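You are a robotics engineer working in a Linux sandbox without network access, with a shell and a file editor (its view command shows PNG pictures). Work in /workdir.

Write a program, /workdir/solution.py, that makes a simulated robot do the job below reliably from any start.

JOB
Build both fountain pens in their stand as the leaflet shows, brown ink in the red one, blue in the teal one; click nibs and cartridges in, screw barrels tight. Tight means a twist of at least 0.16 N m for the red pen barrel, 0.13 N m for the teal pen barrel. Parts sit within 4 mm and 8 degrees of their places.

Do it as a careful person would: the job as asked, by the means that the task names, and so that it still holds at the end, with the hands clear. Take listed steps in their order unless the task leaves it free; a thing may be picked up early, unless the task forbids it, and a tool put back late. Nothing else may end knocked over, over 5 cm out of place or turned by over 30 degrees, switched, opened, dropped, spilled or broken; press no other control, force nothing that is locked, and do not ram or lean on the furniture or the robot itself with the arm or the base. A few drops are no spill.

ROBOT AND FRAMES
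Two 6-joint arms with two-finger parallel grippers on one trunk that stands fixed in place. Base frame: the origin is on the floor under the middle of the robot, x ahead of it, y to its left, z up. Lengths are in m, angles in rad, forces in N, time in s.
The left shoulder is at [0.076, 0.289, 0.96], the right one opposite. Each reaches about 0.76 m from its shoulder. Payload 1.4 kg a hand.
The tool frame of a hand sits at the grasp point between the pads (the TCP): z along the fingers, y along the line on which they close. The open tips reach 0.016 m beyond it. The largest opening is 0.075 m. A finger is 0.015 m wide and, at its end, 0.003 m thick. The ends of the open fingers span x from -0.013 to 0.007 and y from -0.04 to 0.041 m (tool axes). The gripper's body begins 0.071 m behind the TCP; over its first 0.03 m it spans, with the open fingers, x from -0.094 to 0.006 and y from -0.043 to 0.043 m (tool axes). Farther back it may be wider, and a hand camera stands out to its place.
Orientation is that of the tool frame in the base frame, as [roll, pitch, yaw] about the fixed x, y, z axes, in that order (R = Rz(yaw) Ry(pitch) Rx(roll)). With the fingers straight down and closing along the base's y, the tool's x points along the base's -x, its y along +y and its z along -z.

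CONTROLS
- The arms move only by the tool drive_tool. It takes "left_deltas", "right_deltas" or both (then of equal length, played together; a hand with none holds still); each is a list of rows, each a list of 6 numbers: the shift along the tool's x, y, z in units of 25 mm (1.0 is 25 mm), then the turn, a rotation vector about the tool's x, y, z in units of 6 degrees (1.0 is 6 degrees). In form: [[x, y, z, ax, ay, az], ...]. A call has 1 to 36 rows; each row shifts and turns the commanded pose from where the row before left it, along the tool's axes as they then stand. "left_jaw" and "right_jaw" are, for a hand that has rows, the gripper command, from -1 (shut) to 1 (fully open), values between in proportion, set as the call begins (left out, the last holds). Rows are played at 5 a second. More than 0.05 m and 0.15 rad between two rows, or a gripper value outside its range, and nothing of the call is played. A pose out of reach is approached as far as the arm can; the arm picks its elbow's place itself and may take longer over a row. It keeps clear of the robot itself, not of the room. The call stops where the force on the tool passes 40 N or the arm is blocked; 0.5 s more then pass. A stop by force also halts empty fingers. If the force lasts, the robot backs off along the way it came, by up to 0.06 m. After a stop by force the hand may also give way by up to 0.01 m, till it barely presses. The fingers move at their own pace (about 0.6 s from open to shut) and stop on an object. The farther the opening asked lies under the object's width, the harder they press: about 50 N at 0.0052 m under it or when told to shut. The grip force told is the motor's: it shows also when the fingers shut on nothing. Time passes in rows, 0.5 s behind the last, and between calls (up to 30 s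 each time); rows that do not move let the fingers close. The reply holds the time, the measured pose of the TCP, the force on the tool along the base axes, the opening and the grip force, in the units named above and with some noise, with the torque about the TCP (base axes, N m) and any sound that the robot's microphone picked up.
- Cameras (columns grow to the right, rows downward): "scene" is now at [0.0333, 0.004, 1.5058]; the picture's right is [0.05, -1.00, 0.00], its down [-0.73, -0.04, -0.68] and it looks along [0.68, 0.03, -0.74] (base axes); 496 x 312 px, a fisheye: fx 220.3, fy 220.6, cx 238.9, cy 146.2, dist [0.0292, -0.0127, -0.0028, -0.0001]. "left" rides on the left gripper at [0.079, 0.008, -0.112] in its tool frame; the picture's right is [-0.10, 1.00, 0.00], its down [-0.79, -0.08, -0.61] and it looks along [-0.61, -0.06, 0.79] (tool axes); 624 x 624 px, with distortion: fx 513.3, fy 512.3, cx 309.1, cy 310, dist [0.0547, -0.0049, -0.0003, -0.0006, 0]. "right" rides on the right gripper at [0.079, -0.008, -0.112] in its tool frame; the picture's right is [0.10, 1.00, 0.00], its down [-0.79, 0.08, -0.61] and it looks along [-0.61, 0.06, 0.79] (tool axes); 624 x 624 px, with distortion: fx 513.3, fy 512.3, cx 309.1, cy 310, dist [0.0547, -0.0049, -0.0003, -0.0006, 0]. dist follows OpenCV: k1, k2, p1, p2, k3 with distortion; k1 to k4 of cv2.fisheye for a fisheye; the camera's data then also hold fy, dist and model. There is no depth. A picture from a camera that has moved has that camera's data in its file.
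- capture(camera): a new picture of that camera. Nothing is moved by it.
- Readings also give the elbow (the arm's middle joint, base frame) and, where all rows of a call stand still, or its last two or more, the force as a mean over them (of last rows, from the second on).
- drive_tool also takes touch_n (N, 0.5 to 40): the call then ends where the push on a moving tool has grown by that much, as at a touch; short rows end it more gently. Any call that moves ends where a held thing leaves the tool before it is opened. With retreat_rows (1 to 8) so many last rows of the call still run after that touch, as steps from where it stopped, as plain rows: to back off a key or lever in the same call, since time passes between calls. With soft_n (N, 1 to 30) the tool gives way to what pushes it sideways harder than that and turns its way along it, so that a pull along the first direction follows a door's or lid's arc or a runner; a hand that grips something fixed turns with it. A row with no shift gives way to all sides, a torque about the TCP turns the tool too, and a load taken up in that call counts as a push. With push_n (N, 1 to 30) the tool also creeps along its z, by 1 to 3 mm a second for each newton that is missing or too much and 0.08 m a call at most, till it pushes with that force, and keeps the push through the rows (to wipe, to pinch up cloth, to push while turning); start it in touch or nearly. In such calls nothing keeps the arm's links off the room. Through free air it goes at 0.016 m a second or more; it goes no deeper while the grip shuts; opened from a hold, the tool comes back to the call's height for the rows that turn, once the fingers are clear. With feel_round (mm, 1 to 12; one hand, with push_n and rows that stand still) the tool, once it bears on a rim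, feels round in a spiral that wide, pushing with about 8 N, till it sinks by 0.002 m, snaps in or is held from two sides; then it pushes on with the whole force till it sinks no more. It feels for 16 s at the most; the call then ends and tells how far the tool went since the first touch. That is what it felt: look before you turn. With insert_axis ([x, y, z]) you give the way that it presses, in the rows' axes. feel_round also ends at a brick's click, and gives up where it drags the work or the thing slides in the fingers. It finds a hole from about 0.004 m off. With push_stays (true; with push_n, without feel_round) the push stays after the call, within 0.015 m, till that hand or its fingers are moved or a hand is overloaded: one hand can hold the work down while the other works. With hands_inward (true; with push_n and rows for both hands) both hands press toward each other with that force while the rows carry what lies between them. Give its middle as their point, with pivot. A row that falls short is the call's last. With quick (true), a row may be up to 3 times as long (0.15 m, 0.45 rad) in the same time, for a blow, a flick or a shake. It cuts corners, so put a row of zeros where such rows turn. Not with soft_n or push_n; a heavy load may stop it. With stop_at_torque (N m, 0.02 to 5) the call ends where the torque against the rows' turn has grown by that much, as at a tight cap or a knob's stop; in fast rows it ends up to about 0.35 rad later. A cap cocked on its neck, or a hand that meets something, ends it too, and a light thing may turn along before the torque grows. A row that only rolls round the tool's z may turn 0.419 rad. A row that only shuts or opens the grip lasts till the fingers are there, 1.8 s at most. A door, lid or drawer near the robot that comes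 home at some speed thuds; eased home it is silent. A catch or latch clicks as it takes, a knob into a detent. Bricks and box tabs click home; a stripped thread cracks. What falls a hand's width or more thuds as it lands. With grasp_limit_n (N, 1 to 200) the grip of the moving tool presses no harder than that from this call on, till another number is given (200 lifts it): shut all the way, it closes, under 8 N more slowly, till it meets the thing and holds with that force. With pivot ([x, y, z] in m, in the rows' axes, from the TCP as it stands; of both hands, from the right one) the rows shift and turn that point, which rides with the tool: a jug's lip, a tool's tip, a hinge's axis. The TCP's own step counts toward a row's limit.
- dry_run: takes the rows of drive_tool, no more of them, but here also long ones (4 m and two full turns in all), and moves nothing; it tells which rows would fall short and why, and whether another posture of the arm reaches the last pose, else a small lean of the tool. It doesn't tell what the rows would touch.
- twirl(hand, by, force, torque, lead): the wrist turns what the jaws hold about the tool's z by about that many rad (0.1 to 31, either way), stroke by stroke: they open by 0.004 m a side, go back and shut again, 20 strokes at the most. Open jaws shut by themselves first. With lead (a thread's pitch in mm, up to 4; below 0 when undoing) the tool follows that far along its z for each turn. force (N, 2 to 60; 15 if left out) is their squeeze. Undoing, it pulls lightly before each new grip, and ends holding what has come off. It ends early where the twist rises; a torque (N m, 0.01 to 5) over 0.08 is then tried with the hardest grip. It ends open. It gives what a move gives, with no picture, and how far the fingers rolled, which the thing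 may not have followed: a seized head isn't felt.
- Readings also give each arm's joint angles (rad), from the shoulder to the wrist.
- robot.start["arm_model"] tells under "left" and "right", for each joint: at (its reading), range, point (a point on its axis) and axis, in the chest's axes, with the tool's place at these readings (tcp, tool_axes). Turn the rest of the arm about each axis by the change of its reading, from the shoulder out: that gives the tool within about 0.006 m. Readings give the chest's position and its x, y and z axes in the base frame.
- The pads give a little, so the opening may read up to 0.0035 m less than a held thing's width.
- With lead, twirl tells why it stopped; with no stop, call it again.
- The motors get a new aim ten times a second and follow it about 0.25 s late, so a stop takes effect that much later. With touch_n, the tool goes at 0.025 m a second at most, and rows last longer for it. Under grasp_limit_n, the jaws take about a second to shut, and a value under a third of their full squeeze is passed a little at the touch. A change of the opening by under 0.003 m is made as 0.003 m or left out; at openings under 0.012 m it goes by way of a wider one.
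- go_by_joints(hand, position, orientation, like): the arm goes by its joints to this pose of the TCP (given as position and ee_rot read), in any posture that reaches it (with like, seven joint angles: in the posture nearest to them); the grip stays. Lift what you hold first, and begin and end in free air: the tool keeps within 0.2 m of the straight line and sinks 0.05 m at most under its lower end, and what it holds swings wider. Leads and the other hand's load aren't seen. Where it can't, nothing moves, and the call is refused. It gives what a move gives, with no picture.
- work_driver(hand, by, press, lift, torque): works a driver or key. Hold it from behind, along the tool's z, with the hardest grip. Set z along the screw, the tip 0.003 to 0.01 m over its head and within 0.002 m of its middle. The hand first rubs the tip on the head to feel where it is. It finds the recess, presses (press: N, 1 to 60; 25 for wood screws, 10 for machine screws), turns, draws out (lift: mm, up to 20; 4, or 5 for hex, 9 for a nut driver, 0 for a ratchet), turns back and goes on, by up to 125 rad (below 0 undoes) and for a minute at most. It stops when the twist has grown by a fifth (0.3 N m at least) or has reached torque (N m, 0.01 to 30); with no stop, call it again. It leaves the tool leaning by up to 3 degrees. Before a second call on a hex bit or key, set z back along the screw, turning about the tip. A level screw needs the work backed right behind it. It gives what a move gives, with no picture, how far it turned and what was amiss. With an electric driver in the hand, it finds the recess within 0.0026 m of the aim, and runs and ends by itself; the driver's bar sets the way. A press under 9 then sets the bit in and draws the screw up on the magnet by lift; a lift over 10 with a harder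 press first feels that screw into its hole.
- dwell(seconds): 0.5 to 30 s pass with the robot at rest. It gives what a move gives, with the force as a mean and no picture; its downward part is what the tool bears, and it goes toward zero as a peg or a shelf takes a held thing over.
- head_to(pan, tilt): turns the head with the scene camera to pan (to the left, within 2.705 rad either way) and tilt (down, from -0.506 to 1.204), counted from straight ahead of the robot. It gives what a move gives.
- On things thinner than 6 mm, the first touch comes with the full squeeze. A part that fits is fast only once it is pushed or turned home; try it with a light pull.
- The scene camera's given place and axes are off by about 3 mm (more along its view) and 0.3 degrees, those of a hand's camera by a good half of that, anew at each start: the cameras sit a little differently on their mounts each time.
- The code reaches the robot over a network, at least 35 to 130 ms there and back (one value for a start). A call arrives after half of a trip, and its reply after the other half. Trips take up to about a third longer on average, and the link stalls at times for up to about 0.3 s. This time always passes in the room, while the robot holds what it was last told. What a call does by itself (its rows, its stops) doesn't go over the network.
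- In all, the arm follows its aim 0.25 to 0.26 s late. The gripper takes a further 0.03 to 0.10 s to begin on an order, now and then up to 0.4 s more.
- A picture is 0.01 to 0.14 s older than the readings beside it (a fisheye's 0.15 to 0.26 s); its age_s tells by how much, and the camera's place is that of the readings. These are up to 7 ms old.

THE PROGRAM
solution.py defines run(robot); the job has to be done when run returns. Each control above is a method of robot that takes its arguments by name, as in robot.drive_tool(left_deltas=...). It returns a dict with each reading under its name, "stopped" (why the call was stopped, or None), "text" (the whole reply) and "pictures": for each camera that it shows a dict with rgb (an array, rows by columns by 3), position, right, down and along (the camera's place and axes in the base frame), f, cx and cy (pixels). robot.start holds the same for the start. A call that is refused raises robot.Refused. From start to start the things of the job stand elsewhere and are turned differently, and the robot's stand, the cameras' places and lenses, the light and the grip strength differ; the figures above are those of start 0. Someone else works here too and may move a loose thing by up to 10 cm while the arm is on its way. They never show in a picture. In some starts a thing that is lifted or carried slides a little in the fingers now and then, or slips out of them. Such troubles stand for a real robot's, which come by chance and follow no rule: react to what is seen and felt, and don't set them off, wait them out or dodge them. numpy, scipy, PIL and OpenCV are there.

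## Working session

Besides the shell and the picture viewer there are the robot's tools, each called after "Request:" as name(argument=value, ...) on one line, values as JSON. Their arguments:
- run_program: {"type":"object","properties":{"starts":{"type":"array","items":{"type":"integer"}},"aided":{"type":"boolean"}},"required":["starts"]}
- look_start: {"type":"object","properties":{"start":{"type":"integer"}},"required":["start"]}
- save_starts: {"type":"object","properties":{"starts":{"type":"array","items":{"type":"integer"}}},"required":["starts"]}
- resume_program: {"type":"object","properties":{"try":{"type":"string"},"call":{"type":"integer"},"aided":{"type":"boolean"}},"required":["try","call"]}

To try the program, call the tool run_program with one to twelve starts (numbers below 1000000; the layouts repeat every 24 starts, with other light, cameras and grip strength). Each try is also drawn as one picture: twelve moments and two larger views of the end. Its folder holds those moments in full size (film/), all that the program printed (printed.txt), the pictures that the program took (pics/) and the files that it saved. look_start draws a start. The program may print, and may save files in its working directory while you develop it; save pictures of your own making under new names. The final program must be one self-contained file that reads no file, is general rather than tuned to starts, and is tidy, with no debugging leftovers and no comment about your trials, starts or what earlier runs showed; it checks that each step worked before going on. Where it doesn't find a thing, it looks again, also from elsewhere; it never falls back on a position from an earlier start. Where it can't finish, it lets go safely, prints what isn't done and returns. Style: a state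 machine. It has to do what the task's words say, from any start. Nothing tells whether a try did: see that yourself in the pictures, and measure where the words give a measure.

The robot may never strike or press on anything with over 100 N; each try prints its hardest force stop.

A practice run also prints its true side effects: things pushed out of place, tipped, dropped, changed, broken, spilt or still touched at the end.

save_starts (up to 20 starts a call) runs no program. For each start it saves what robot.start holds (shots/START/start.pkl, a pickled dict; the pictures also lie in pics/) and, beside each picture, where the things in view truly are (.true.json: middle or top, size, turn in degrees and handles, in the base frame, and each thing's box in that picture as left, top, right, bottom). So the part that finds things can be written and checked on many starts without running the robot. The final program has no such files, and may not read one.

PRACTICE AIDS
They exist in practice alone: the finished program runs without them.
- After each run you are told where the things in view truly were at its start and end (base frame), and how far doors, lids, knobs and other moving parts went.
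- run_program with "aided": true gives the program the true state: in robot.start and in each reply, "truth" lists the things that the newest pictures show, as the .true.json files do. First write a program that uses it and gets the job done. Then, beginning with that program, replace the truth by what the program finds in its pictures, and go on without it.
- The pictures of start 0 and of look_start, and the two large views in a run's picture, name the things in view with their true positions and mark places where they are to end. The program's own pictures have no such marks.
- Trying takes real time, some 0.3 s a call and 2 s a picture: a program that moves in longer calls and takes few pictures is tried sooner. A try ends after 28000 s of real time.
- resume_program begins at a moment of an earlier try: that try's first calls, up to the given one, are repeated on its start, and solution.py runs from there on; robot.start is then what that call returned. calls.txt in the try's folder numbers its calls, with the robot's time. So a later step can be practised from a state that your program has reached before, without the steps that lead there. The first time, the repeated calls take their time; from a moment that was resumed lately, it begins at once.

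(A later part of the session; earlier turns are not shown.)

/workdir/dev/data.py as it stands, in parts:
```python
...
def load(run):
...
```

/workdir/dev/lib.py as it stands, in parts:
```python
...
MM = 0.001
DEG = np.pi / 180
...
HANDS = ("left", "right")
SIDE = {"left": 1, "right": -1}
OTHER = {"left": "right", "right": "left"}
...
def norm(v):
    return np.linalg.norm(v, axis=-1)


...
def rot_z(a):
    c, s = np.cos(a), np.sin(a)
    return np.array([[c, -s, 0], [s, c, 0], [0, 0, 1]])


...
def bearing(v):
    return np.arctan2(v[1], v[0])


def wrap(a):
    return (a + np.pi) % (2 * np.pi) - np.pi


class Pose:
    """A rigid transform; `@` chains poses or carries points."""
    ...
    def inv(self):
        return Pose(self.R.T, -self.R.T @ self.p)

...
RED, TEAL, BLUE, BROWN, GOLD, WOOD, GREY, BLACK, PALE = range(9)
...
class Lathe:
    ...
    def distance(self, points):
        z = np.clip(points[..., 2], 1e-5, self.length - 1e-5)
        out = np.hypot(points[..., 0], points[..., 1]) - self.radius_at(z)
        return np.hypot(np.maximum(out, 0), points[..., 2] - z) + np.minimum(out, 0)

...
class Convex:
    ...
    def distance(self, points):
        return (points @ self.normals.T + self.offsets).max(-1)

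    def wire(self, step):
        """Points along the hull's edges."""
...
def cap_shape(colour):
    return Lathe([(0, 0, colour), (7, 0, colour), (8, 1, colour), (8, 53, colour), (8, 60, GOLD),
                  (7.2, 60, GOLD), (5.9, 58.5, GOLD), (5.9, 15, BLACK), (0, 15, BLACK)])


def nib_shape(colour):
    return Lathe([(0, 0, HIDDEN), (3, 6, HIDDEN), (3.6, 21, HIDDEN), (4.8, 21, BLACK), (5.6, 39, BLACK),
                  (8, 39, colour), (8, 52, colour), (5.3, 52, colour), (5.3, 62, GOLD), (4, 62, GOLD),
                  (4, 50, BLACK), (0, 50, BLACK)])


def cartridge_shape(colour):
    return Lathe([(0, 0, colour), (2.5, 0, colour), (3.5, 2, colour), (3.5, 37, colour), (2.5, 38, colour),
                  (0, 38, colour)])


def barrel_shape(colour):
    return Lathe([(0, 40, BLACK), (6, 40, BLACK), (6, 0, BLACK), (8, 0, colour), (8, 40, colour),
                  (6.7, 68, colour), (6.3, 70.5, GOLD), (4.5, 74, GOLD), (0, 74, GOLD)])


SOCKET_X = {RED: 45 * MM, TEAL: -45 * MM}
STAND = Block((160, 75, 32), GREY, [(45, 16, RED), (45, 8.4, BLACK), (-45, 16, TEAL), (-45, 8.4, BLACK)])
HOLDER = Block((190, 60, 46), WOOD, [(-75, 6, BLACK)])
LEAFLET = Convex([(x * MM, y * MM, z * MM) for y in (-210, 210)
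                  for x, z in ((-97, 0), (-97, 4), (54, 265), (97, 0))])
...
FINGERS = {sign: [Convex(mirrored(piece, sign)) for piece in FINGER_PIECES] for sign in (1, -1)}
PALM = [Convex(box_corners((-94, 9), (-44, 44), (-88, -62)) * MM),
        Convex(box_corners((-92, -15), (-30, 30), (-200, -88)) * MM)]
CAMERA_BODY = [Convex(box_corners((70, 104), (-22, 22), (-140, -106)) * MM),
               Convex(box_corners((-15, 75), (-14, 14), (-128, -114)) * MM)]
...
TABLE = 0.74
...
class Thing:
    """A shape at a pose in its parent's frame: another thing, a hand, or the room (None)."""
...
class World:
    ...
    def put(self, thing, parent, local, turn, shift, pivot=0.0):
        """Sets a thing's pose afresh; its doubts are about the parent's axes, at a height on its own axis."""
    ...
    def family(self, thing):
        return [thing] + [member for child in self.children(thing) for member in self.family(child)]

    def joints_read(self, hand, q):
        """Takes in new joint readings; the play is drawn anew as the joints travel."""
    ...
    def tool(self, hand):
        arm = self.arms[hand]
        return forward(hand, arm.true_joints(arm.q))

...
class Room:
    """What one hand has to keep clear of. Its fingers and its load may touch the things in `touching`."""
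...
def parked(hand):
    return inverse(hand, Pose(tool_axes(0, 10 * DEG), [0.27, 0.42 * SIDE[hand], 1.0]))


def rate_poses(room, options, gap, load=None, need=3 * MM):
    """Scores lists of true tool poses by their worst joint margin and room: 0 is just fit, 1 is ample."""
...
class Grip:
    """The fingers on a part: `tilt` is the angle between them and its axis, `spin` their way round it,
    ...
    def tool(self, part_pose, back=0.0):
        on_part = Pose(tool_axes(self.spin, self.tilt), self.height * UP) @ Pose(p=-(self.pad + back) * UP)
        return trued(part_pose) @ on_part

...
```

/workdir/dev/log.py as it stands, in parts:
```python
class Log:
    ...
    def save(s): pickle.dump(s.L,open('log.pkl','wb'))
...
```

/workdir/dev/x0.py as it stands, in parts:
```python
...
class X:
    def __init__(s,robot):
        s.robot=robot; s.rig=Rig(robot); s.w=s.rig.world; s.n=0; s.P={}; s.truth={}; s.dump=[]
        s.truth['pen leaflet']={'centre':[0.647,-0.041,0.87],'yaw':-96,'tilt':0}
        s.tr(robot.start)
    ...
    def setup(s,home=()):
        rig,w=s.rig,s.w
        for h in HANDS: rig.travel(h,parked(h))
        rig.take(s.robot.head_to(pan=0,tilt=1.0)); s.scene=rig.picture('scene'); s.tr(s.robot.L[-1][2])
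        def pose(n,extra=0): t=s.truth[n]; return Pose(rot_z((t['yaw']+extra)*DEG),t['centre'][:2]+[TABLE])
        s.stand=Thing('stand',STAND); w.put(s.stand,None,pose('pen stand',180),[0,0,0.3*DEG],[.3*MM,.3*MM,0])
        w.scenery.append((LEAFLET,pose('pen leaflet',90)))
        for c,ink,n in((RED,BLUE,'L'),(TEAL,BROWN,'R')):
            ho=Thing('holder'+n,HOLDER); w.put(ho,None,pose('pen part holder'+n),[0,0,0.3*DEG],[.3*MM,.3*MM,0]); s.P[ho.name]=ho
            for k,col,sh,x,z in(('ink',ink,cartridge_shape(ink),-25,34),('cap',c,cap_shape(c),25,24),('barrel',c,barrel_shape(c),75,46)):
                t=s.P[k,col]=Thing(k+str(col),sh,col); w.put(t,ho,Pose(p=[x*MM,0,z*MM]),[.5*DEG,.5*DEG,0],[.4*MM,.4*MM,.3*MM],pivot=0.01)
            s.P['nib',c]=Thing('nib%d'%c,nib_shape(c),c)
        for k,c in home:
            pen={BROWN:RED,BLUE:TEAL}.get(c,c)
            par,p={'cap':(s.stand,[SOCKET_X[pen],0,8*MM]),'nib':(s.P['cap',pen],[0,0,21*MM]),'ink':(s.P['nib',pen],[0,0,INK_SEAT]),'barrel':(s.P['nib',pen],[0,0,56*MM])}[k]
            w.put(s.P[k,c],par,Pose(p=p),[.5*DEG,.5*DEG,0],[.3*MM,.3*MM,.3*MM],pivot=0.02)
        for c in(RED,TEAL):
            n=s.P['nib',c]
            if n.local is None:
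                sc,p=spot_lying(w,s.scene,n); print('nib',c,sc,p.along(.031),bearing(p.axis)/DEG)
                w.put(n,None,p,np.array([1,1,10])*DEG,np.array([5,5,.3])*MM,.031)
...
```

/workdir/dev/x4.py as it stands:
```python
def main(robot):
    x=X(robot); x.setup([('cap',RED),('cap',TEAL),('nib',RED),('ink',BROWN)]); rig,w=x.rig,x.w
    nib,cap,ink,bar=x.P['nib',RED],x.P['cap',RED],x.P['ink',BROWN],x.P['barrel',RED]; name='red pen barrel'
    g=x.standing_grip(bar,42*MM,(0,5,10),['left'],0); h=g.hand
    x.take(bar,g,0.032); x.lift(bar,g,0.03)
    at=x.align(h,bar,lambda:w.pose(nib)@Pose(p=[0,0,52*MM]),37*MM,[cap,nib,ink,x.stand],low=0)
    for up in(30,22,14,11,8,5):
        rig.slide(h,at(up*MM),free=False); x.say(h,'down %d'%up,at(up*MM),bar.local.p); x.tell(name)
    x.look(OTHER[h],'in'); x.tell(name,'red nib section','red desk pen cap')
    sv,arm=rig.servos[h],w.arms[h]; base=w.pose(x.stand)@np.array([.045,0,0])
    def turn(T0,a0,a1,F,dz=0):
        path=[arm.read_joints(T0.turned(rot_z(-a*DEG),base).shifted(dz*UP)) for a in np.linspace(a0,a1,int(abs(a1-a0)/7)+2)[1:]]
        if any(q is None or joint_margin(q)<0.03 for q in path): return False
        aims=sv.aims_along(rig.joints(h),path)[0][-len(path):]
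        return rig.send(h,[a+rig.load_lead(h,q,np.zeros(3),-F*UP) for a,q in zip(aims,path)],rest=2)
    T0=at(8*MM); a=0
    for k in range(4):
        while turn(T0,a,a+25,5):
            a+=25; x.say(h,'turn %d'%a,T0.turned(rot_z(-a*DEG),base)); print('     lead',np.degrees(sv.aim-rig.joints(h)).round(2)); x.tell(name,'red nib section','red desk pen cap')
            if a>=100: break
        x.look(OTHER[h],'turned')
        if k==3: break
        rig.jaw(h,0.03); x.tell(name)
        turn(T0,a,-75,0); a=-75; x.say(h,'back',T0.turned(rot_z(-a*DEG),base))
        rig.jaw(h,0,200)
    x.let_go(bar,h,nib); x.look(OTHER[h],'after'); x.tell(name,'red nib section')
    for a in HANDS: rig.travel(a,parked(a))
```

```bash
cd /workdir; cut -c1-170 runs/013_start21/printed.txt | sed 's/gap.*//; s/red desk pen//; s/red //; s/, .. *)$//' | head -150
```

```text
nib 1 0.5904024 [0.333 0.081 0.748] 10.0
grip 1.17998205669184 left 10.0 -10.0
True
far call 8 miss [ 3.3 -2.5  5.6] [-0.4 -0.7  0.4] F [-10.6, 2.4, -2.7] [-0.06, 0.06, -0.09] 
 look 1 left far d [-10.7   5.9   9.3] [-1.28  2.63  1.79] barrel0:0.69 holderL:0.41
 look 2 left near d [ 7.6 -1.5 -9.1] [-0.77 -0.23  0.91] barrel0:0.64 holderL:1.00
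near call 12 miss [-3.5 -0.9 12.5] [-0.1 -0.8 -0.5] F [0.6, 0.3, 3.8] [-0.08, 0.1, 0.04] 
True
 look 3 left at d [ 0.4 -1.2 -1.3] [-0.25  0.25 -0.31] barrel0:0.67 holderL:1.00
at call 16 miss [-0.1  0.1  1.2] [-0.1 -0.1  0.1] F [-7.3, 1.1, 0.2] [-0.03, 0.07, -0.05] 
True
at call 16 miss [-0.1  0.1  1.2] [-0.1 -0.1  0.1] F [-7.3, 1.1, 0.2] [-0.03, 0.07, -0.05] 
shut call 17 miss [-1.5 -0.1  1.4] [-0.1  0.2  0. ] F [-4.5, 1.5, 0.6] [-0.05, 0.05, -0.1] 
lift call 18 miss [ 1.4 -0.3  2.6] [-0.1 -0.5 -0. ] F [-0.4, 0.4, -4.7] [-0.08, -0.07, -0.07] 
 look 4 left held d [ 1.4 -0.2 -1.9] [-0.17 -0.14 -0.03] barrel0:0.57 holderL:1.00
in hand [ 1.565 -0.009 -1.997] [-0.181  0.001 -0.983] 10.42664122212467
best spin -30 1.0968355141517119
True
over call 20 miss [5.3 1.6 2.2] [ 0.  -0.9  0.3] F [-8.0, 5.4, -2.9] [-0.09, -0.04, -0.1] 
 look 5 left over d [ 0.7  1.8 -1.5] [ 0.32 -0.24 -0.19] stand:0.96 barrel0:0.62 nib0:0.87 cap1:0.85 barrel1:0.88 ink3:0.82 cap0:0.89
 look 6 right side d [-0.6  3.8 10. ] [-0.72 -4.23 -1.5 ] stand:0.69 holderL:0.82 nib0:0.76 barrel0:1.00 cap0:0.65 ink3:0.73 ink2:1.00
slid call 25 miss [1.  1.4 0.4] [ 0.1 -0.2  0.2] F [8.5, -7.0, 1.1] [0.0, 0.1, -0.11] 
 look 7 left al d [-0.8  0.5 -0.9] [0.18 0.12 0.01] stand:0.94 barrel0:0.63 nib0:0.88 cap1:0.93 barrel1:0.79 ink3:0.72
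 look 8 right al d [-0.4  0.2  0.1] [ 0.05 -0.01  0.03] holderL:0.80 nib0:0.83 ink3:0.83 barrel0:0.82 stand:1.00 cap0:0.68 ink2:1.00
True
settled call 30 miss [ 0.6  0.6 -0.1] [-0.1 -0.  -0.2] F [8.5, -5.9, 1.6] [-0.02, 0.12, -0.08] 
slid call 31 miss [0.7 0.9 0.5] [ 0.2  0.1 -0.1] F [8.9, -7.3, 0.6] [0.1, 0.02, 0.06] 
 look 9 left al d [ 0.3  1.4 -1.1] [ 0.28 -0.06  0.26] stand:0.94 barrel0:0.66 nib0:0.86 cap1:0.89 barrel1:0.94
 look 10 right al d [-0.1 -0.1  0.2] [-0.03 -0.02  0.01] holderL:0.80 nib0:0.92 barrel0:0.91 stand:1.00 cap0:0.65 ink2:1.00 ink3:1.00
True
settled call 37 miss [-0.   0.6  0.6] [ 0.5  0.1 -0.6] F [-1.0, 1.3, 1.7] [0.12, -0.03, -0.06] 
in hand [ 0.297 -0.017 -6.426] [-0.185  0.001 -0.983] [0.816 0.903 0.648]
down 30 call 38 miss [-1.3 -1.3 -0.3] [-0.4  0.2 -0.3] F [0.9, -0.3, 3.4] [-0.05, 0.14, 0.05] 
     pen barrel ([0.452, 0.061, 0.889], -21.0, 0
down 22 call 39 miss [-1.7  0.7 -3.7] [0.2 0.4 0. ] F [8.0, -5.2, 2.7] [0.09, 0.02, 0.09] 
     pen barrel ([0.452, 0.061, 0.882], -21.0, 1
down 14 call 40 miss [ 1.3 -0.1  0.4] [-0.1 -0.3 -0.1] F [0.3, 0.3, 1.3] [0.15, 0.05, -0.03] 
     pen barrel ([0.45, 0.062, 0.871], -21.0, 0
down 11 call 41 miss [-1.6 -1.  -0.4] [-0.3  0.4 -0.1] F [0.0, -2.2, 2.9] [-0.05, 0.14, 0.05] 
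     pen barrel ([0.451, 0.061, 0.869], -21.0, 1
down 8 call 42 miss [-1.3  0.8 -2. ] [0.2 0.3 0.1] F [0.0, 0.3, 5.7] [0.08, 0.1, 0.05] 
     pen barrel ([0.452, 0.061, 0.868], -21.0, 1
down 5 call 43 miss [-2.5  0.  -5. ] [-0.1  0.6 -0.1] F [3.9, -2.2, 8.1] [0.0, 0.23, -0.11] 
     pen barrel ([0.452, 0.06, 0.868], -21.0, 1
 look 11 right in d [-0.1 -0.  -0.1] [ 0.04  0.05 -0.04] holderL:0.81 stand:1.00 cap0:0.83 barrel0:0.86 nib0:0.43 ink2:1.00
     pen barrel ([0.452, 0.06, 0.868], -21.0, 1
     nib section ([0.451, 0.059, 0.8], 164.0, 1
      cap ([0.451, 0.059, 0.778], -11.0, 1
turn 25 call 45 miss [-1.1  0.9 -4. ] [ 1.   0.3 -0.4] F [7.8, -4.2, 5.6] [-0.02, -0.02, 0.09] 
     lead [ 0.73  0.76 -0.38  1.69 -0.6  -0.59]
     pen barrel ([0.452, 0.061, 0.868], -46.0, 1
     nib section ([0.45, 0.06, 0.8], 157.0, 1
      cap ([0.451, 0.06, 0.778], -18.0, 1
turn 50 call 46 miss [-1.5  2.6 -4.3] [ 0.9  0.6 -0.1] F [1.5, -1.2, 3.1] [0.01, -0.03, 0.11] 
     lead [ 0.52  0.65 -2.06  1.7  -0.76 -0.56]
     pen barrel ([0.452, 0.06, 0.868], -71.0, 1
     nib section ([0.451, 0.06, 0.8], 141.0, 1
      cap ([0.451, 0.06, 0.778], -34.0, 1
turn 75 call 47 miss [-1.   3.2 -2.7] [ 1.  0. -0.] F [-5.6, 3.7, 6.3] [0.02, 0.01, 0.13] 
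     lead [ 0.54  3.61 -1.52  1.26 -0.43 -0.42]
     pen barrel ([0.452, 0.06, 0.868], -96.0, 1
     nib section ([0.451, 0.061, 0.8], 129.0, 1
      cap ([0.451, 0.06, 0.778], -46.0, 1
turn 100 call 48 miss [-1.4  1.  -2.6] [0.3 0.3 0.1] F [-7.5, 3.0, 5.7] [-0.13, 0.07, 0.05] 
     lead [ 0.05  3.69 -1.68  1.14  1.39 -0.18]
     pen barrel ([0.452, 0.06, 0.868], -121.0, 1
     nib section ([0.451, 0.061, 0.8], 120.0, 2
      cap ([0.451, 0.06, 0.778], -54.0, 2
 look 12 right turned d [ 0.1 -0.3  0. ] [-0.   -0.02 -0.01] barrel0:0.93 holderL:0.79 stand:1.00 nib0:0.62 cap0:0.55 ink2:1.00
     pen barrel ([0.452, 0.061, 0.868], -121.0, 1
back call 52 miss [-0.1 -1.2  2. ] [-0.4  0.2  0.5] F [-6.6, 3.7, -1.6] [-0.09, -0.01, -0.07] 
turn -50 call 54 miss [-1.9 -0.8  1. ] [ 0.4  0.1 -0.1] F [7.8, -5.6, 5.0] [0.08, 0.08, 0.06] 
     lead [ 0.61  0.15 -0.35 -0.21 -0.38 -0.21]
     pen barrel ([0.451, 0.061, 0.86], -139.0, 1
     nib section ([0.451, 0.06, 0.8], 113.0, 1
      cap ([0.451, 0.06, 0.778], -62.0, 1
turn -25 call 55 miss [-3.   0.4  1.1] [ 0.9  0.2 -0.2] F [7.1, -5.5, 3.5] [0.04, 0.06, 0.11] 
     lead [ 0.76  0.08 -0.29  0.13 -0.16 -0.33]
     pen barrel ([0.451, 0.062, 0.86], -164.0, 1
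     nib section ([0.451, 0.06, 0.8], 101.0, 1
      cap ([0.451, 0.06, 0.778], -73.0, 1
turn 0 call 56 miss [-2.6  2.5  0.8] [ 1.   0.5 -0.3] F [6.9, -5.1, 4.6] [0.05, 0.04, 0.09] 
     lead [ 0.6   0.21 -0.44  0.45 -0.4  -0.65]
     pen barrel ([0.451, 0.061, 0.86], 171.0, 1
     nib section ([0.45, 0.06, 0.8], 92.0, 1
      cap ([0.45, 0.06, 0.778], -82.0, 1
turn 25 call 57 miss [-2.   3.7  1.1] [ 1.2  0.2 -0.2] F [7.3, -5.7, 3.1] [-0.08, -0.06, 0.1] 
     lead [ 0.58  0.09 -0.26  2.47 -0.14 -0.62]
     pen barrel ([0.451, 0.061, 0.86], 146.0, 1
     nib section ([0.451, 0.06, 0.8], 88.0, 1
      cap ([0.45, 0.06, 0.778], -87.0, 1
turn 50 call 58 miss [-1.3  4.2  0.7] [1.4 0.1 0.2] F [1.6, -0.9, 1.8] [-0.02, -0.03, 0.08] 
     lead [ 0.56  0.15 -2.28  2.36  0.03 -0.29]
     pen barrel ([0.451, 0.061, 0.86], 120.0, 1
     nib section ([0.451, 0.06, 0.8], 84.0, 1
      cap ([0.451, 0.06, 0.778], -91.0, 1
turn 75 call 59 miss [0.7 4.5 2.8] [ 1.1 -0.5  0.1] F [-7.0, 3.7, 4.5] [-0.03, -0.04, 0.08] 
     lead [ 0.39  3.22 -2.03  1.86 -0.05 -0.41]
     pen barrel ([0.451, 0.061, 0.86], 95.0, 0
     nib section ([0.451, 0.06, 0.8], 78.0, 1
      cap ([0.451, 0.06, 0.778], -97.0, 1
turn 100 call 60 miss [2.  2.9 2.9] [ 0.6 -0.8  0.3] F [-7.7, 4.0, 2.1] [-0.23, 0.03, 0.09] 
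     lead [-0.01  3.11 -1.87  1.15  2.25 -0.08]
     pen barrel ([0.452, 0.06, 0.86], 70.0, 1
     nib section ([0.451, 0.06, 0.8], 74.0, 1
      cap ([0.451, 0.06, 0.778], -101.0, 1
 look 13 right turned d [-0.4  0.1 -0. ] [0.01 0.05 0.05] holderL:0.79 stand:1.00 barrel0:0.96 cap0:0.67 ink2:1.00
     pen barrel ([0.452, 0.06, 0.86], 70.0, 1
back call 64 miss [-0.9 -3.8  0.2] [-0.8  0.3  0.3] F [-9.3, 5.4, -1.0] [-0.06, 0.02, -0.09] 
turn -50 call 66 miss [-3.4 -2.6  0. ] [ 0.5  0.5 -0.5] F [6.5, -4.3, 4.1] [0.06, 0.01, 0.08] 
     lead [ 0.73  0.5  -0.77  0.19 -0.54 -0.34]
     pen barrel ([0.45, 0.062, 0.86], 46.0, 2
     nib section ([0.45, 0.06, 0.8], 64.0, 2
      cap ([0.45, 0.06, 0.778], -111.0, 2
turn -25 call 67 miss [-4.4  0.1 -0.2] [ 0.8  0.8 -0.3] F [7.7, -5.1, 5.3] [0.09, 0.04, 0.09] 
     lead [ 0.86  0.38 -0.51  0.51 -0.5  -0.38]
     pen barrel ([0.45, 0.062, 0.86], 21.0, 2
     nib section ([0.45, 0.06, 0.8], 50.0, 2
      cap ([0.45, 0.06, 0.778], -124.0, 2
turn 0 call 68 miss [-4.6  2.5 -0.4] [ 1.3  0.9 -0.5] F [8.3, -4.7, 5.5] [0.06, 0.05, 0.11] 
     lead [ 0.74  0.38 -0.48  0.84 -0.4  -0.73]
     pen barrel ([0.451, 0.062, 0.859], -4.0, 1
     nib section ([0.45, 0.061, 0.8], 45.0, 2
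      cap ([0.45, 0.06, 0.778], -130.0, 2
turn 25 call 69 miss [-3.2  4.4 -0.2] [1.7 0.7 0. ] F [7.6, -5.6, 4.0] [-0.04, -0.08, 0.11] 
     lead [ 0.64  0.5  -0.72  3.15  0.05 -0.42]
     pen barrel ([0.451, 0.062, 0.859], -29.0, 2
     nib section ([0.451, 0.061, 0.8], 40.0, 2
      cap ([0.451, 0.06, 0.778], -134.0, 2
turn 50 call 70 miss [-1.7  5.2 -0.6] [1.9 0.3 0.2] F [-1.7, 0.5, -0.8] [-0.07, -0.09, 0.09] 
     lead [ 0.61  0.44 -2.5   2.7   0.35 -0.3 ]
     pen barrel ([0.452, 0.062, 0.859], -55.0, 1
     nib section ([0.451, 0.061, 0.8], 36.0, 2
      cap ([0.451, 0.06, 0.778], -139.0, 2
turn 75 call 71 miss [0.2 5.3 1.5] [ 1.5 -0.2  0.5] F [-6.2, 3.5, 5.2] [-0.03, -0.01, 0.1] 
     lead [ 0.43  3.53 -2.3   2.18  0.19 -0.07]
     pen barrel ([0.452, 0.062, 0.859], -80.0, 1
     nib section ([0.451, 0.061, 0.8], 31.0, 2
      cap ([0.451, 0.06, 0.778], -144.0, 2
turn 100 call 72 miss [1.4 3.1 1.8] [ 0.9 -0.4  0.3] F [-6.7, 3.1, 3.6] [-0.21, 0.09, 0.09] 
     lead [-0.04  3.55 -2.41  1.76  2.26 -0.13]
     pen barrel ([0.453, 0.063, 0.859], -105.0, 2
     nib section ([0.452, 0.061, 0.8], 27.0, 2
      cap ([0.451, 0.06, 0.778], -148.0, 2
 look 14 right turned d [-0.2  0.1  0. ] [0.01 0.01 0.03] stand:1.00 holderL:0.79 barrel0:0.77 cap0:0.61 nib0:0.59 ink2:1.00
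     pen barrel ([0.453, 0.063, 0.859], -105.0, 2
back call 76 miss [-0.7 -4.4 -0.1] [-0.7  0.2  0.2] F [-8.7, 3.2, -0.7] [-0.11, 0.02, -0.09] 
turn -50 call 78 miss [-3.4 -3.4 -0.5] [ 0.5  0.5 -0.3] F [9.1, -4.4, 4.5] [0.06, 0.06, 0.07] 
     lead [ 0.83  0.6  -0.83  0.17 -0.49 -0.11]
     pen barrel ([0.45, 0.063, 0.859], -129.0, 2
```

```bash
cd /workdir/dev; export OMP_NUM_THREADS=1
cat > sim.py <<'E'
import pickle,json,glob
from lib import *
np.set_printoptions(precision=3,suppress=True,linewidth=170)
def truth(n):
    T={}
    for f in sorted(glob.glob(f'/workdir/shots/{n}/pics/*.true.json')):
        for t in json.load(open(f))['things']: T[t['name']+(('L' if t['centre'][1]>0.05 else 'R') if 'holder' in t['name'] else '')]=t
    return T
MOUNTS={h:Pose(np.array([[-.1*SIDE[h],1,0],[-.79,-.08*SIDE[h],-.61],[-.61,-.06*SIDE[h],.79]]).T,[.079,.008*SIDE[h],-.112]) for h in HANDS}
def world(n,home=()):
    T=truth(n); w=World(MOUNTS); P={}
    for h in HANDS: w.joints_read(h,parked(h))
    def pose(n,extra=0): t=T[n]; return Pose(rot_z((t['yaw']+extra)*DEG),t['centre'][:2]+[TABLE])
    P['stand']=Thing('stand',STAND); w.put(P['stand'],None,pose('pen stand',180),0,0)
    if 'pen leaflet' in T: w.scenery.append((LEAFLET,pose('pen leaflet',90)))
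    for c,ink,k in((RED,BLUE,'L'),(TEAL,BROWN,'R')):
        P['nib',c]=Thing('nib',nib_shape(c),c)
        if 'pen part holder'+k not in T: print('no holder',n,k); T['pen part holder'+k]={'centre':[.45,.25 if k=='L' else -.2,0],'yaw':0}
        ho=Thing('holder'+k,HOLDER); w.put(ho,None,pose('pen part holder'+k),0,0); P[ho.name]=ho
        for kk,col,sh,x,z in(('ink',ink,cartridge_shape(ink),-25,34),('cap',c,cap_shape(c),25,24),('barrel',c,barrel_shape(c),75,46)):
            P[kk,col]=Thing(kk,sh,col); w.put(P[kk,col],ho,Pose(p=[x*MM,0,z*MM]),0,0)
    for k,c in home:
        pen={BROWN:RED,BLUE:TEAL}.get(c,c)
        par,p={'cap':(P['stand'],[SOCKET_X[pen],0,8*MM]),'nib':(P['cap',pen],[0,0,21*MM]),'ink':(P['nib',pen],[0,0,.051]),'barrel':(P['nib',pen],[0,0,52*MM])}[k]
        w.put(P[k,c],par,Pose(p=p),0,0)
    return w,P,T
ALL=[(k,c) for k in('cap','nib') for c in(RED,TEAL)]+[('ink',BROWN),('ink',BLUE),('barrel',RED),('barrel',TEAL)]
E
cat > two.py <<'E'
from sim import *
import time
FW=np.vstack([p.wire(0.008) for p in FINGERS[1]]); BW=np.vstack([p.wire(0.012) for p in PALM+CAMERA_BODY])
def pts(gap): f=FW+[0,gap/2,0]; return np.vstack([f,f*[1,-1,1],BW])
def one(P,gap):
    d=np.min([p.distance(P) for p in PALM+CAMERA_BODY],0); Q=P.copy(); Q[...,1]=np.abs(Q[...,1])-gap/2
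    return np.minimum(d,np.min([p.distance(Q) for p in FINGERS[1]],0))
def pair(A,ga,B,gb):
    r=A.inv()@B; a,b=pts(ga),pts(gb)
    return min((one(r@b,ga)-0.03*norm(b)).min(),(one(r.inv()@a,gb)-0.03*norm(a)).min())
SP=np.arange(0,360,10)
HT=[(t,z) for t in(-70,-60,-50,-40,-30,50,57,64) for z in(48,60)]
TT=[(t,z,p) for t in(-70,-55,-40,-25,0,20,35,50,65,80) for z,p in([(45,8)] if abs(t)>30 else [(50,5)])]
def HG(h,t,s,z): return Grip(h,t*DEG,s*DEG+(np.pi if t<0 else 0),z*MM,12*MM)
def TG(h,t,s,z,p): return Grip(h,t*DEG,s*DEG+(np.pi if t<0 else 0),(73+z)*MM,p*MM)
if __name__=='__main__':
    C=np.array([[[pair(HG('left',a[0],0,a[1]).tool(Pose()),.016,TG('left',b[0],s,*b[1:]).tool(Pose()),.026) for s in SP] for b in TT] for a in HT])
    np.save('pair.npy',C)
    for i,a in enumerate(HT):
        print(a,[ (b[0],int((C[i,j]>0.006).sum()*10)) for j,b in enumerate(TT)])
E
time python3 two.py
```

```text
(-70, 48) [(-70, 230), (-55, 250), (-40, 230), (-25, 230), (0, 230), (20, 310), (35, 230), (50, 230), (65, 230), (80, 230)]
(-70, 60) [(-70, 230), (-55, 230), (-40, 230), (-25, 230), (0, 230), (20, 190), (35, 230), (50, 230), (65, 230), (80, 230)]
(-60, 48) [(-70, 210), (-55, 230), (-40, 210), (-25, 170), (0, 90), (20, 0), (35, 50), (50, 150), (65, 190), (80, 210)]
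(-60, 60) [(-70, 210), (-55, 210), (-40, 210), (-25, 170), (0, 20), (20, 0), (35, 10), (50, 150), (65, 190), (80, 210)]
(-50, 48) [(-70, 210), (-55, 210), (-40, 190), (-25, 150), (0, 10), (20, 0), (35, 0), (50, 30), (65, 130), (80, 190)]
(-50, 60) [(-70, 190), (-55, 210), (-40, 210), (-25, 150), (0, 0), (20, 0), (35, 0), (50, 10), (65, 110), (80, 210)]
(-40, 48) [(-70, 190), (-55, 190), (-40, 190), (-25, 70), (0, 0), (20, 0), (35, 0), (50, 0), (65, 30), (80, 190)]
(-40, 60) [(-70, 150), (-55, 170), (-40, 130), (-25, 0), (0, 0), (20, 0), (35, 0), (50, 0), (65, 10), (80, 190)]
(-30, 48) [(-70, 130), (-55, 170), (-40, 150), (-25, 0), (0, 0), (20, 0), (35, 0), (50, 0), (65, 0), (80, 0)]
(-30, 60) [(-70, 50), (-55, 50), (-40, 0), (-25, 0), (0, 0), (20, 0), (35, 0), (50, 0), (65, 0), (80, 10)]
(50, 48) [(-70, 0), (-55, 0), (-40, 0), (-25, 0), (0, 0), (20, 0), (35, 0), (50, 0), (65, 0), (80, 0)]
(50, 60) [(-70, 0), (-55, 0), (-40, 0), (-25, 0), (0, 0), (20, 0), (35, 0), (50, 0), (65, 0), (80, 0)]
(57, 48) [(-70, 0), (-55, 0), (-40, 0), (-25, 0), (0, 0), (20, 0), (35, 0), (50, 0), (65, 0), (80, 0)]
(57, 60) [(-70, 0), (-55, 0), (-40, 0), (-25, 0), (0, 0), (20, 0), (35, 0), (50, 0), (65, 0), (80, 0)]
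(64, 48) [(-70, 10), (-55, 0), (-40, 0), (-25, 0), (0, 0), (20, 0), (35, 0), (50, 10), (65, 10), (80, 30)]
(64, 60) [(-70, 0), (-55, 0), (-40, 0), (-25, 0), (0, 0), (20, 0), (35, 0), (50, 0), (65, 0), (80, 0)]
real	0m3.950s
user	0m3.828s
sys	0m0.040s
```

```bash
cd /workdir/dev; export OMP_NUM_THREADS=1; cat > two2.py <<'E'
from sim import *
from scipy.spatial import cKDTree
import functools
def skin(piece,step):
    out=[]
    for tri in piece.corners[ConvexHull(piece.corners).simplices]:
        n=int(max(norm(tri-np.roll(tri,1,0)))/step)+1
        ab=np.array([(i,j) for i in range(n+1) for j in range(n+1-i)])/n
        out.append(tri[0]+ab@(tri[1:]-tri[0]))
    P=np.vstack(out); _,i=np.unique((P/(step*0.7)).round(),axis=0,return_index=True); return P[i]
FS=np.vstack([skin(p,0.003) for p in FINGERS[1]]); BS=np.vstack([skin(p,0.005) for p in PALM+CAMERA_BODY])
FW=np.vstack([p.wire(0.006) for p in FINGERS[1]]); BW=np.vstack([p.wire(0.008) for p in PALM+CAMERA_BODY])
def both(F,B,gap): f=F+[0,gap/2,0]; return np.vstack([f,f*[1,-1,1],B])
@functools.cache
def tree(g): return cKDTree(both(FS,BS,g))
def pair(A,ga,B,gb):
    r=A.inv()@B; a,b=both(FW,BW,ga),both(FW,BW,gb)
    return min((tree(ga).query(r@b,distance_upper_bound=.03)[0]-0.03*norm(b)).min(),(tree(gb).query(r.inv()@a,distance_upper_bound=.03)[0]-0.03*norm(a)).min())
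SP=np.arange(0,360,10)
HT=[(t,z) for t in(-65,-55,-45,-35,50,57,64,70) for z in(46,56,66)]
TT=[(t,z,p) for t in(-70,-55,-40,-25,0,20,35,50,65,80) for z,p in([(45,12)] if abs(t)>30 else [(50,8)])]
def HG(h,t,s,z): return Grip(h,t*DEG,s*DEG+(np.pi if t<0 else 0),z*MM,14*MM)
def TG(h,t,s,z,p): return Grip(h,t*DEG,s*DEG+(np.pi if t<0 else 0),(73+z)*MM,p*MM)
if __name__=='__main__':
    print(np.degrees([bearing(HG('left',t,0,50).tool(Pose()).axis) for t in(50,-50)]))
    C=np.array([[[pair(HG('left',a[0],0,a[1]).tool(Pose()),.015,TG('left',b[0],s,*b[1:]).tool(Pose()),.024) for s in SP[:19]] for b in TT] for a in HT])
    C=np.concatenate([C,C[...,17:0:-1]],-1); np.save('pair.npy',C)
    print([b[0] for b in TT])
    for i,a in enumerate(HT): print(a,(C[i]>0.005).sum(1)*10,(C[i,:,18]/MM).clip(0,30).round())
E
time python3 two2.py
```

```text
[ 0. -0.]
[-70, -55, -40, -25, 0, 20, 35, 50, 65, 80]
(-65, 46) [230 250 230 210 230 230 230 210 230 230] [30. 30. 30. 30.  0. 11. 30. 30. 30. 30.]
(-65, 56) [230 230 230 210 210 140 230 230 210 230] [30. 30. 30. 30.  0.  3. 30. 30. 30. 30.]
(-65, 66) [230 230 230 230 210 100 230 210 210 230] [30. 30. 30. 30.  0.  0. 24. 30. 30. 30.]
(-55, 46) [230 230 210 150  70   0  30 130 170 210] [30. 30. 30. 30.  0.  0. 10. 30. 30. 30.]
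(-55, 56) [210 230 210 170   0   0   0 110 170 210] [30. 30. 30. 30.  0.  0.  4. 30. 30. 30.]
(-55, 66) [210 230 210 170   0   0   0  90 150 210] [28. 29. 30. 29.  0.  0.  0. 29. 27. 27.]
(-45, 46) [210 210 210 130   0   0   0  10 110 210] [30. 30. 30. 30.  0.  0.  0.  6. 30. 30.]
(-45, 56) [210 210 210 150   0   0   0   0 110 210] [30. 30. 30. 19.  0.  0.  0.  3. 29. 28.]
(-45, 66) [170 210 210 170   0   0   0   0 110 210] [23. 24. 24. 10.  0.  0.  0.  0. 22. 21.]
(-35, 46) [190 190 210  10   0   0   0   0   0 190] [27. 28. 26.  6.  0.  0.  0.  0.  1. 24.]
(-35, 56) [170 190 190  30   0   0   0   0   0 190] [22. 22. 20. 10.  0.  0.  0.  0.  0. 20.]
(-35, 66) [150 170  70   0   0   0   0   0   0 170] [16. 17. 12.  1.  0.  0.  0.  0.  0. 15.]
(50, 46) [0 0 0 0 0 0 0 0 0 0] [0. 0. 0. 0. 0. 0. 0. 0. 0. 0.]
(50, 56) [0 0 0 0 0 0 0 0 0 0] [0. 0. 1. 0. 0. 0. 0. 0. 0. 0.]
(50, 66) [0 0 0 0 0 0 0 0 0 0] [0. 0. 0. 0. 0. 0. 0. 0. 0. 0.]
(57, 46) [10  0  0  0  0  0  0  0 10 10] [5. 5. 4. 2. 0. 0. 0. 2. 5. 6.]
(57, 56) [ 0  0  0  0  0  0  0  0  0 10] [4. 3. 2. 1. 0. 0. 0. 3. 4. 5.]
(57, 66) [0 0 0 0 0 0 0 0 0 0] [3. 2. 1. 0. 0. 0. 0. 2. 3. 4.]
(64, 46) [110 110 110  50  10   0  10  70 110  90] [14. 13. 12. 11.  0.  0.  5. 13. 14. 15.]
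(64, 56) [70 50 50 30 10  0  0 50 70 70] [12. 11. 10.  8.  0.  0.  3. 11. 12. 12.]
(64, 66) [50 30 10 10 10  0  0 30 50 30] [10.  8.  7.  5.  0.  0.  1.  9. 10.  9.]
(70, 46) [170 170 150 150  90   0 150 150 170 170] [22. 21. 20. 18.  0.  4. 17. 21. 22. 21.]
(70, 56) [150 170 150 130  70   0  70 150 150 170] [19. 17. 16. 15.  0.  0. 15. 17. 18. 18.]
(70, 66) [110 130 130  90  50   0  30 110 110  90] [15. 14. 13. 11.  0.  0. 13. 14. 15. 14.]
real	0m9.343s
user	0m9.291s
sys	0m0.020s
```

```bash
cd /workdir/dev; export OMP_NUM_THREADS=1; cat > two3.py <<'E'
from two2 import *
import sys
C=np.load('pair.npy')
def runs(ok):
    best=(0,0)
    for s in range(36):
        n=0
        while n<36 and ok[(s+n)%36]: n+=1
        best=max(best,(n,s))
    return best
out={}
for n in range(24):
    w,P,T=world(n,ALL)
    for c in(RED,TEAL):
        cap=P['cap',c]; pose=w.pose(cap); pose=Pose(p=pose.p); res=[]
        H={};U={}
        for h in HANDS:
            room=Room(w,h,w.family(cap),True)
            H[h]=rate_poses(room,[[HG(h,t,s,z).tool(pose)] for t,z in HT for s in SP],.026,[],need=4*MM).reshape(len(HT),36)>0
            U[h]=rate_poses(room,[[TG(h,b[0],s,*b[1:]).tool(pose)] for b in TT for s in SP],.026,[],need=6*MM).reshape(len(TT),36)>0
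        out[n,c]=(H,U)
        for h in HANDS:
            o=OTHER[h]
            for i,s in zip(*np.nonzero(H[h])):
                for j in range(len(TT)):
                    ok=U[o][j]&np.roll(C[i,j]>0.006,s)
                    if ok.sum()>=2:
                        k,s0=runs(ok); res.append(((k-1)*10,h[0],HT[i],int(wrap(SP[s]*DEG)/DEG),TT[j][0],int(wrap(SP[s0]*DEG)/DEG)))
        res.sort(key=lambda r:-r[0])
        pos=[r for r in res if r[2][0]>0][:1]; neg=[r for r in res if r[2][0]<0][:1]
        print(n,c,pose.p[:2].round(2),len(res),pos,neg); sys.stdout.flush()
pickle.dump(out,open('two3.pkl','wb'))
E
time python3 two3.py
```

```text
0 0 [0.57 0.06] 4 [] [(40, 'l', (-45, 66), -90, 80, 0)]
0 1 [ 0.57 -0.03] 4 [] [(40, 'r', (-45, 66), 90, 80, -39)]
no holder 1 L
1 0 [0.55 0.01] 98 [(60, 'l', (64, 46), -99, 65, 40)] [(110, 'l', (-65, 66), -99, 50, -19)]
1 1 [0.47 0.06] 227 [(40, 'r', (70, 66), 49, 0, 29)] [(100, 'l', (-55, 56), -109, 65, 0)]
2 0 [ 0.47 -0.08] 220 [(80, 'l', (70, 66), -109, 50, 29)] [(150, 'l', (-65, 66), -109, 35, -29)]
2 1 [ 0.39 -0.04] 710 [(80, 'l', (64, 46), -130, 65, 9)] [(200, 'l', (-65, 66), 20, 0, -80)]
3 0 [0.34 0.1 ] 354 [(80, 'r', (70, 66), 99, 50, -120)] [(190, 'r', (-65, 66), -9, 0, -109)]
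3 1 [0.42 0.04] 250 [(80, 'r', (70, 66), 109, 50, -109)] [(100, 'r', (-55, 46), 99, 50, -120)]
4 0 [0.51 0.  ] 82 [(60, 'l', (64, 46), -109, 50, 40)] [(120, 'l', (-65, 66), -99, 35, -19)]
4 1 [0.42 0.01] 605 [(80, 'l', (64, 46), -120, 65, 20)] [(170, 'l', (-65, 66), -120, 35, -39)]
5 0 [ 0.54 -0.07] 131 [(60, 'l', (64, 46), -99, 65, 40)] [(80, 'l', (-55, 46), -99, 50, 20)]
5 1 [ 0.45 -0.06] 489 [(80, 'l', (64, 46), -120, 65, 20)] [(200, 'l', (-65, 66), 20, 0, -80)]
6 0 [0.48 0.03] 267 [(70, 'r', (64, 46), 99, 65, -109)] [(130, 'r', (-65, 66), 99, 35, -109)]
6 1 [0.39 0.02] 873 [(80, 'r', (64, 46), 99, 65, -120)] [(200, 'r', (-65, 66), -29, 0, -130)]
7 0 [0.41 0.12] 296 [(80, 'r', (70, 66), 109, 50, -109)] [(120, 'l', (-45, 66), -130, 80, -9)]
7 1 [0.5  0.08] 214 [(80, 'l', (64, 46), -109, 65, 29)] [(90, 'l', (-45, 66), -109, 80, 20)]
8 0 [0.48 0.01] 255 [(80, 'l', (64, 46), -109, 65, 29)] [(140, 'l', (-65, 66), -109, 35, -29)]
8 1 [0.41 0.07] 266 [(70, 'r', (70, 66), 90, 50, -120)] [(200, 'r', (-65, 66), -19, 0, -120)]
9 0 [0.41 0.04] 426 [(80, 'l', (64, 46), -99, 65, 40)] [(200, 'r', (-65, 66), -29, 0, -130)]
9 1 [0.48 0.09] 234 [(80, 'r', (70, 66), 109, 50, -109)] [(140, 'r', (-65, 66), 109, 35, -109)]
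no holder 10 R
10 0 [0.53 0.05] 49 [(10, 'r', (64, 46), 49, -70, -99)] [(70, 'l', (-55, 46), -99, 50, 20)]
10 1 [ 0.54 -0.03] 16 [] [(60, 'r', (-45, 56), 99, 80, -39)]
no holder 11 L
11 0 [ 0.55 -0.01] 121 [(50, 'l', (64, 46), -90, 65, 49)] [(110, 'r', (-65, 66), 99, 50, -90)]
11 1 [0.61 0.05] 4 [(30, 'r', (70, 66), 90, 50, -80)] []
12 0 [0.43 0.02] 161 [(80, 'l', (64, 46), -109, 65, 29)] [(120, 'l', (-55, 66), -109, 65, 0)]
12 1 [0.37 0.09] 297 [(60, 'r', (70, 66), 80, 50, -120)] [(200, 'r', (-65, 66), -19, 0, -120)]
13 0 [ 0.44 -0.06] 525 [(80, 'l', (64, 46), -120, 65, 20)] [(200, 'l', (-65, 66), 20, 0, -80)]
13 1 [ 0.53 -0.09] 133 [(60, 'l', (64, 46), -99, 65, 40)] [(80, 'l', (-55, 46), -99, 50, 20)]
14 0 [0.4  0.11] 330 [(80, 'r', (70, 66), 109, 50, -109)] [(160, 'r', (-65, 66), 109, 35, -130)]
14 1 [0.32 0.12] 732 [(80, 'r', (70, 66), 99, 50, -120)] [(200, 'r', (-65, 66), -19, 0, -120)]
15 0 [0.57 0.01] 12 [] [(50, 'l', (-55, 56), -90, 50, 40)]
15 1 [ 0.56 -0.08] 9 [(30, 'r', (70, 66), 90, 50, -80)] [(50, 'r', (-35, 46), 90, 80, -49)]
16 0 [0.37 0.01] 356 [(80, 'l', (70, 66), -90, 50, 49)] [(200, 'l', (-65, 66), 29, 0, -69)]
16 1 [0.44 0.07] 370 [(50, 'l', (70, 66), -69, 50, 70)] [(200, 'r', (-65, 66), -29, 0, -130)]
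17 0 [0.53 0.05] 10 [(20, 'l', (64, 46), -59, 65, 80)] [(60, 'r', (-45, 66), 99, 80, -49)]
17 1 [0.55 0.14] 10 [] [(40, 'l', (-45, 66), -99, 80, -9)]
18 0 [ 0.38 -0.05] 608 [(80, 'l', (64, 46), -130, 65, 9)] [(200, 'l', (-65, 66), 20, 0, -80)]
18 1 [ 0.45 -0.11] 191 [(80, 'l', (70, 66), -109, 50, 29)] [(150, 'l', (-65, 66), -109, 35, -29)]
19 0 [0.44 0.01] 143 [(40, 'l', (70, 66), -59, 50, 80)] [(90, 'r', (-45, 66), 119, 80, -59)]
19 1 [0.46 0.1 ] 99 [(40, 'r', (70, 66), 0, 0, -19)] [(200, 'r', (-65, 66), -19, 0, -120)]
20 0 [ 0.45 -0.07] 101 [(40, 'l', (70, 66), 0, 0, -19)] [(200, 'l', (-65, 66), 20, 0, -80)]
20 1 [0.45 0.02] 156 [(40, 'r', (70, 66), 40, 0, 20)] [(100, 'l', (-55, 56), -120, 50, 9)]
21 0 [0.45 0.06] 112 [(40, 'r', (70, 66), 0, 0, -19)] [(100, 'r', (-65, 66), -19, 0, -19)]
21 1 [ 0.44 -0.03] 154 [(40, 'l', (70, 66), -49, 0, -69)] [(80, 'l', (-65, 66), 20, 0, -80)]
22 0 [0.46 0.03] 108 [(30, 'r', (70, 66), 49, 0, 40)] [(90, 'r', (-45, 56), 119, 80, -49)]
22 1 [0.5  0.11] 24 [(70, 'r', (70, 66), 109, 50, -99)] [(30, 'l', (-45, 66), -109, 80, -9)]
23 0 [ 0.41 -0.02] 323 [(80, 'l', (64, 46), -99, 65, 40)] [(160, 'l', (-65, 66), -109, 35, -29)]
23 1 [ 0.32 -0.02] 912 [(80, 'l', (64, 46), -130, 65, 9)] [(200, 'l', (-65, 66), 29, 0, -69)]
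real	0m25.674s
user	0m25.279s
sys	0m0.270s
```

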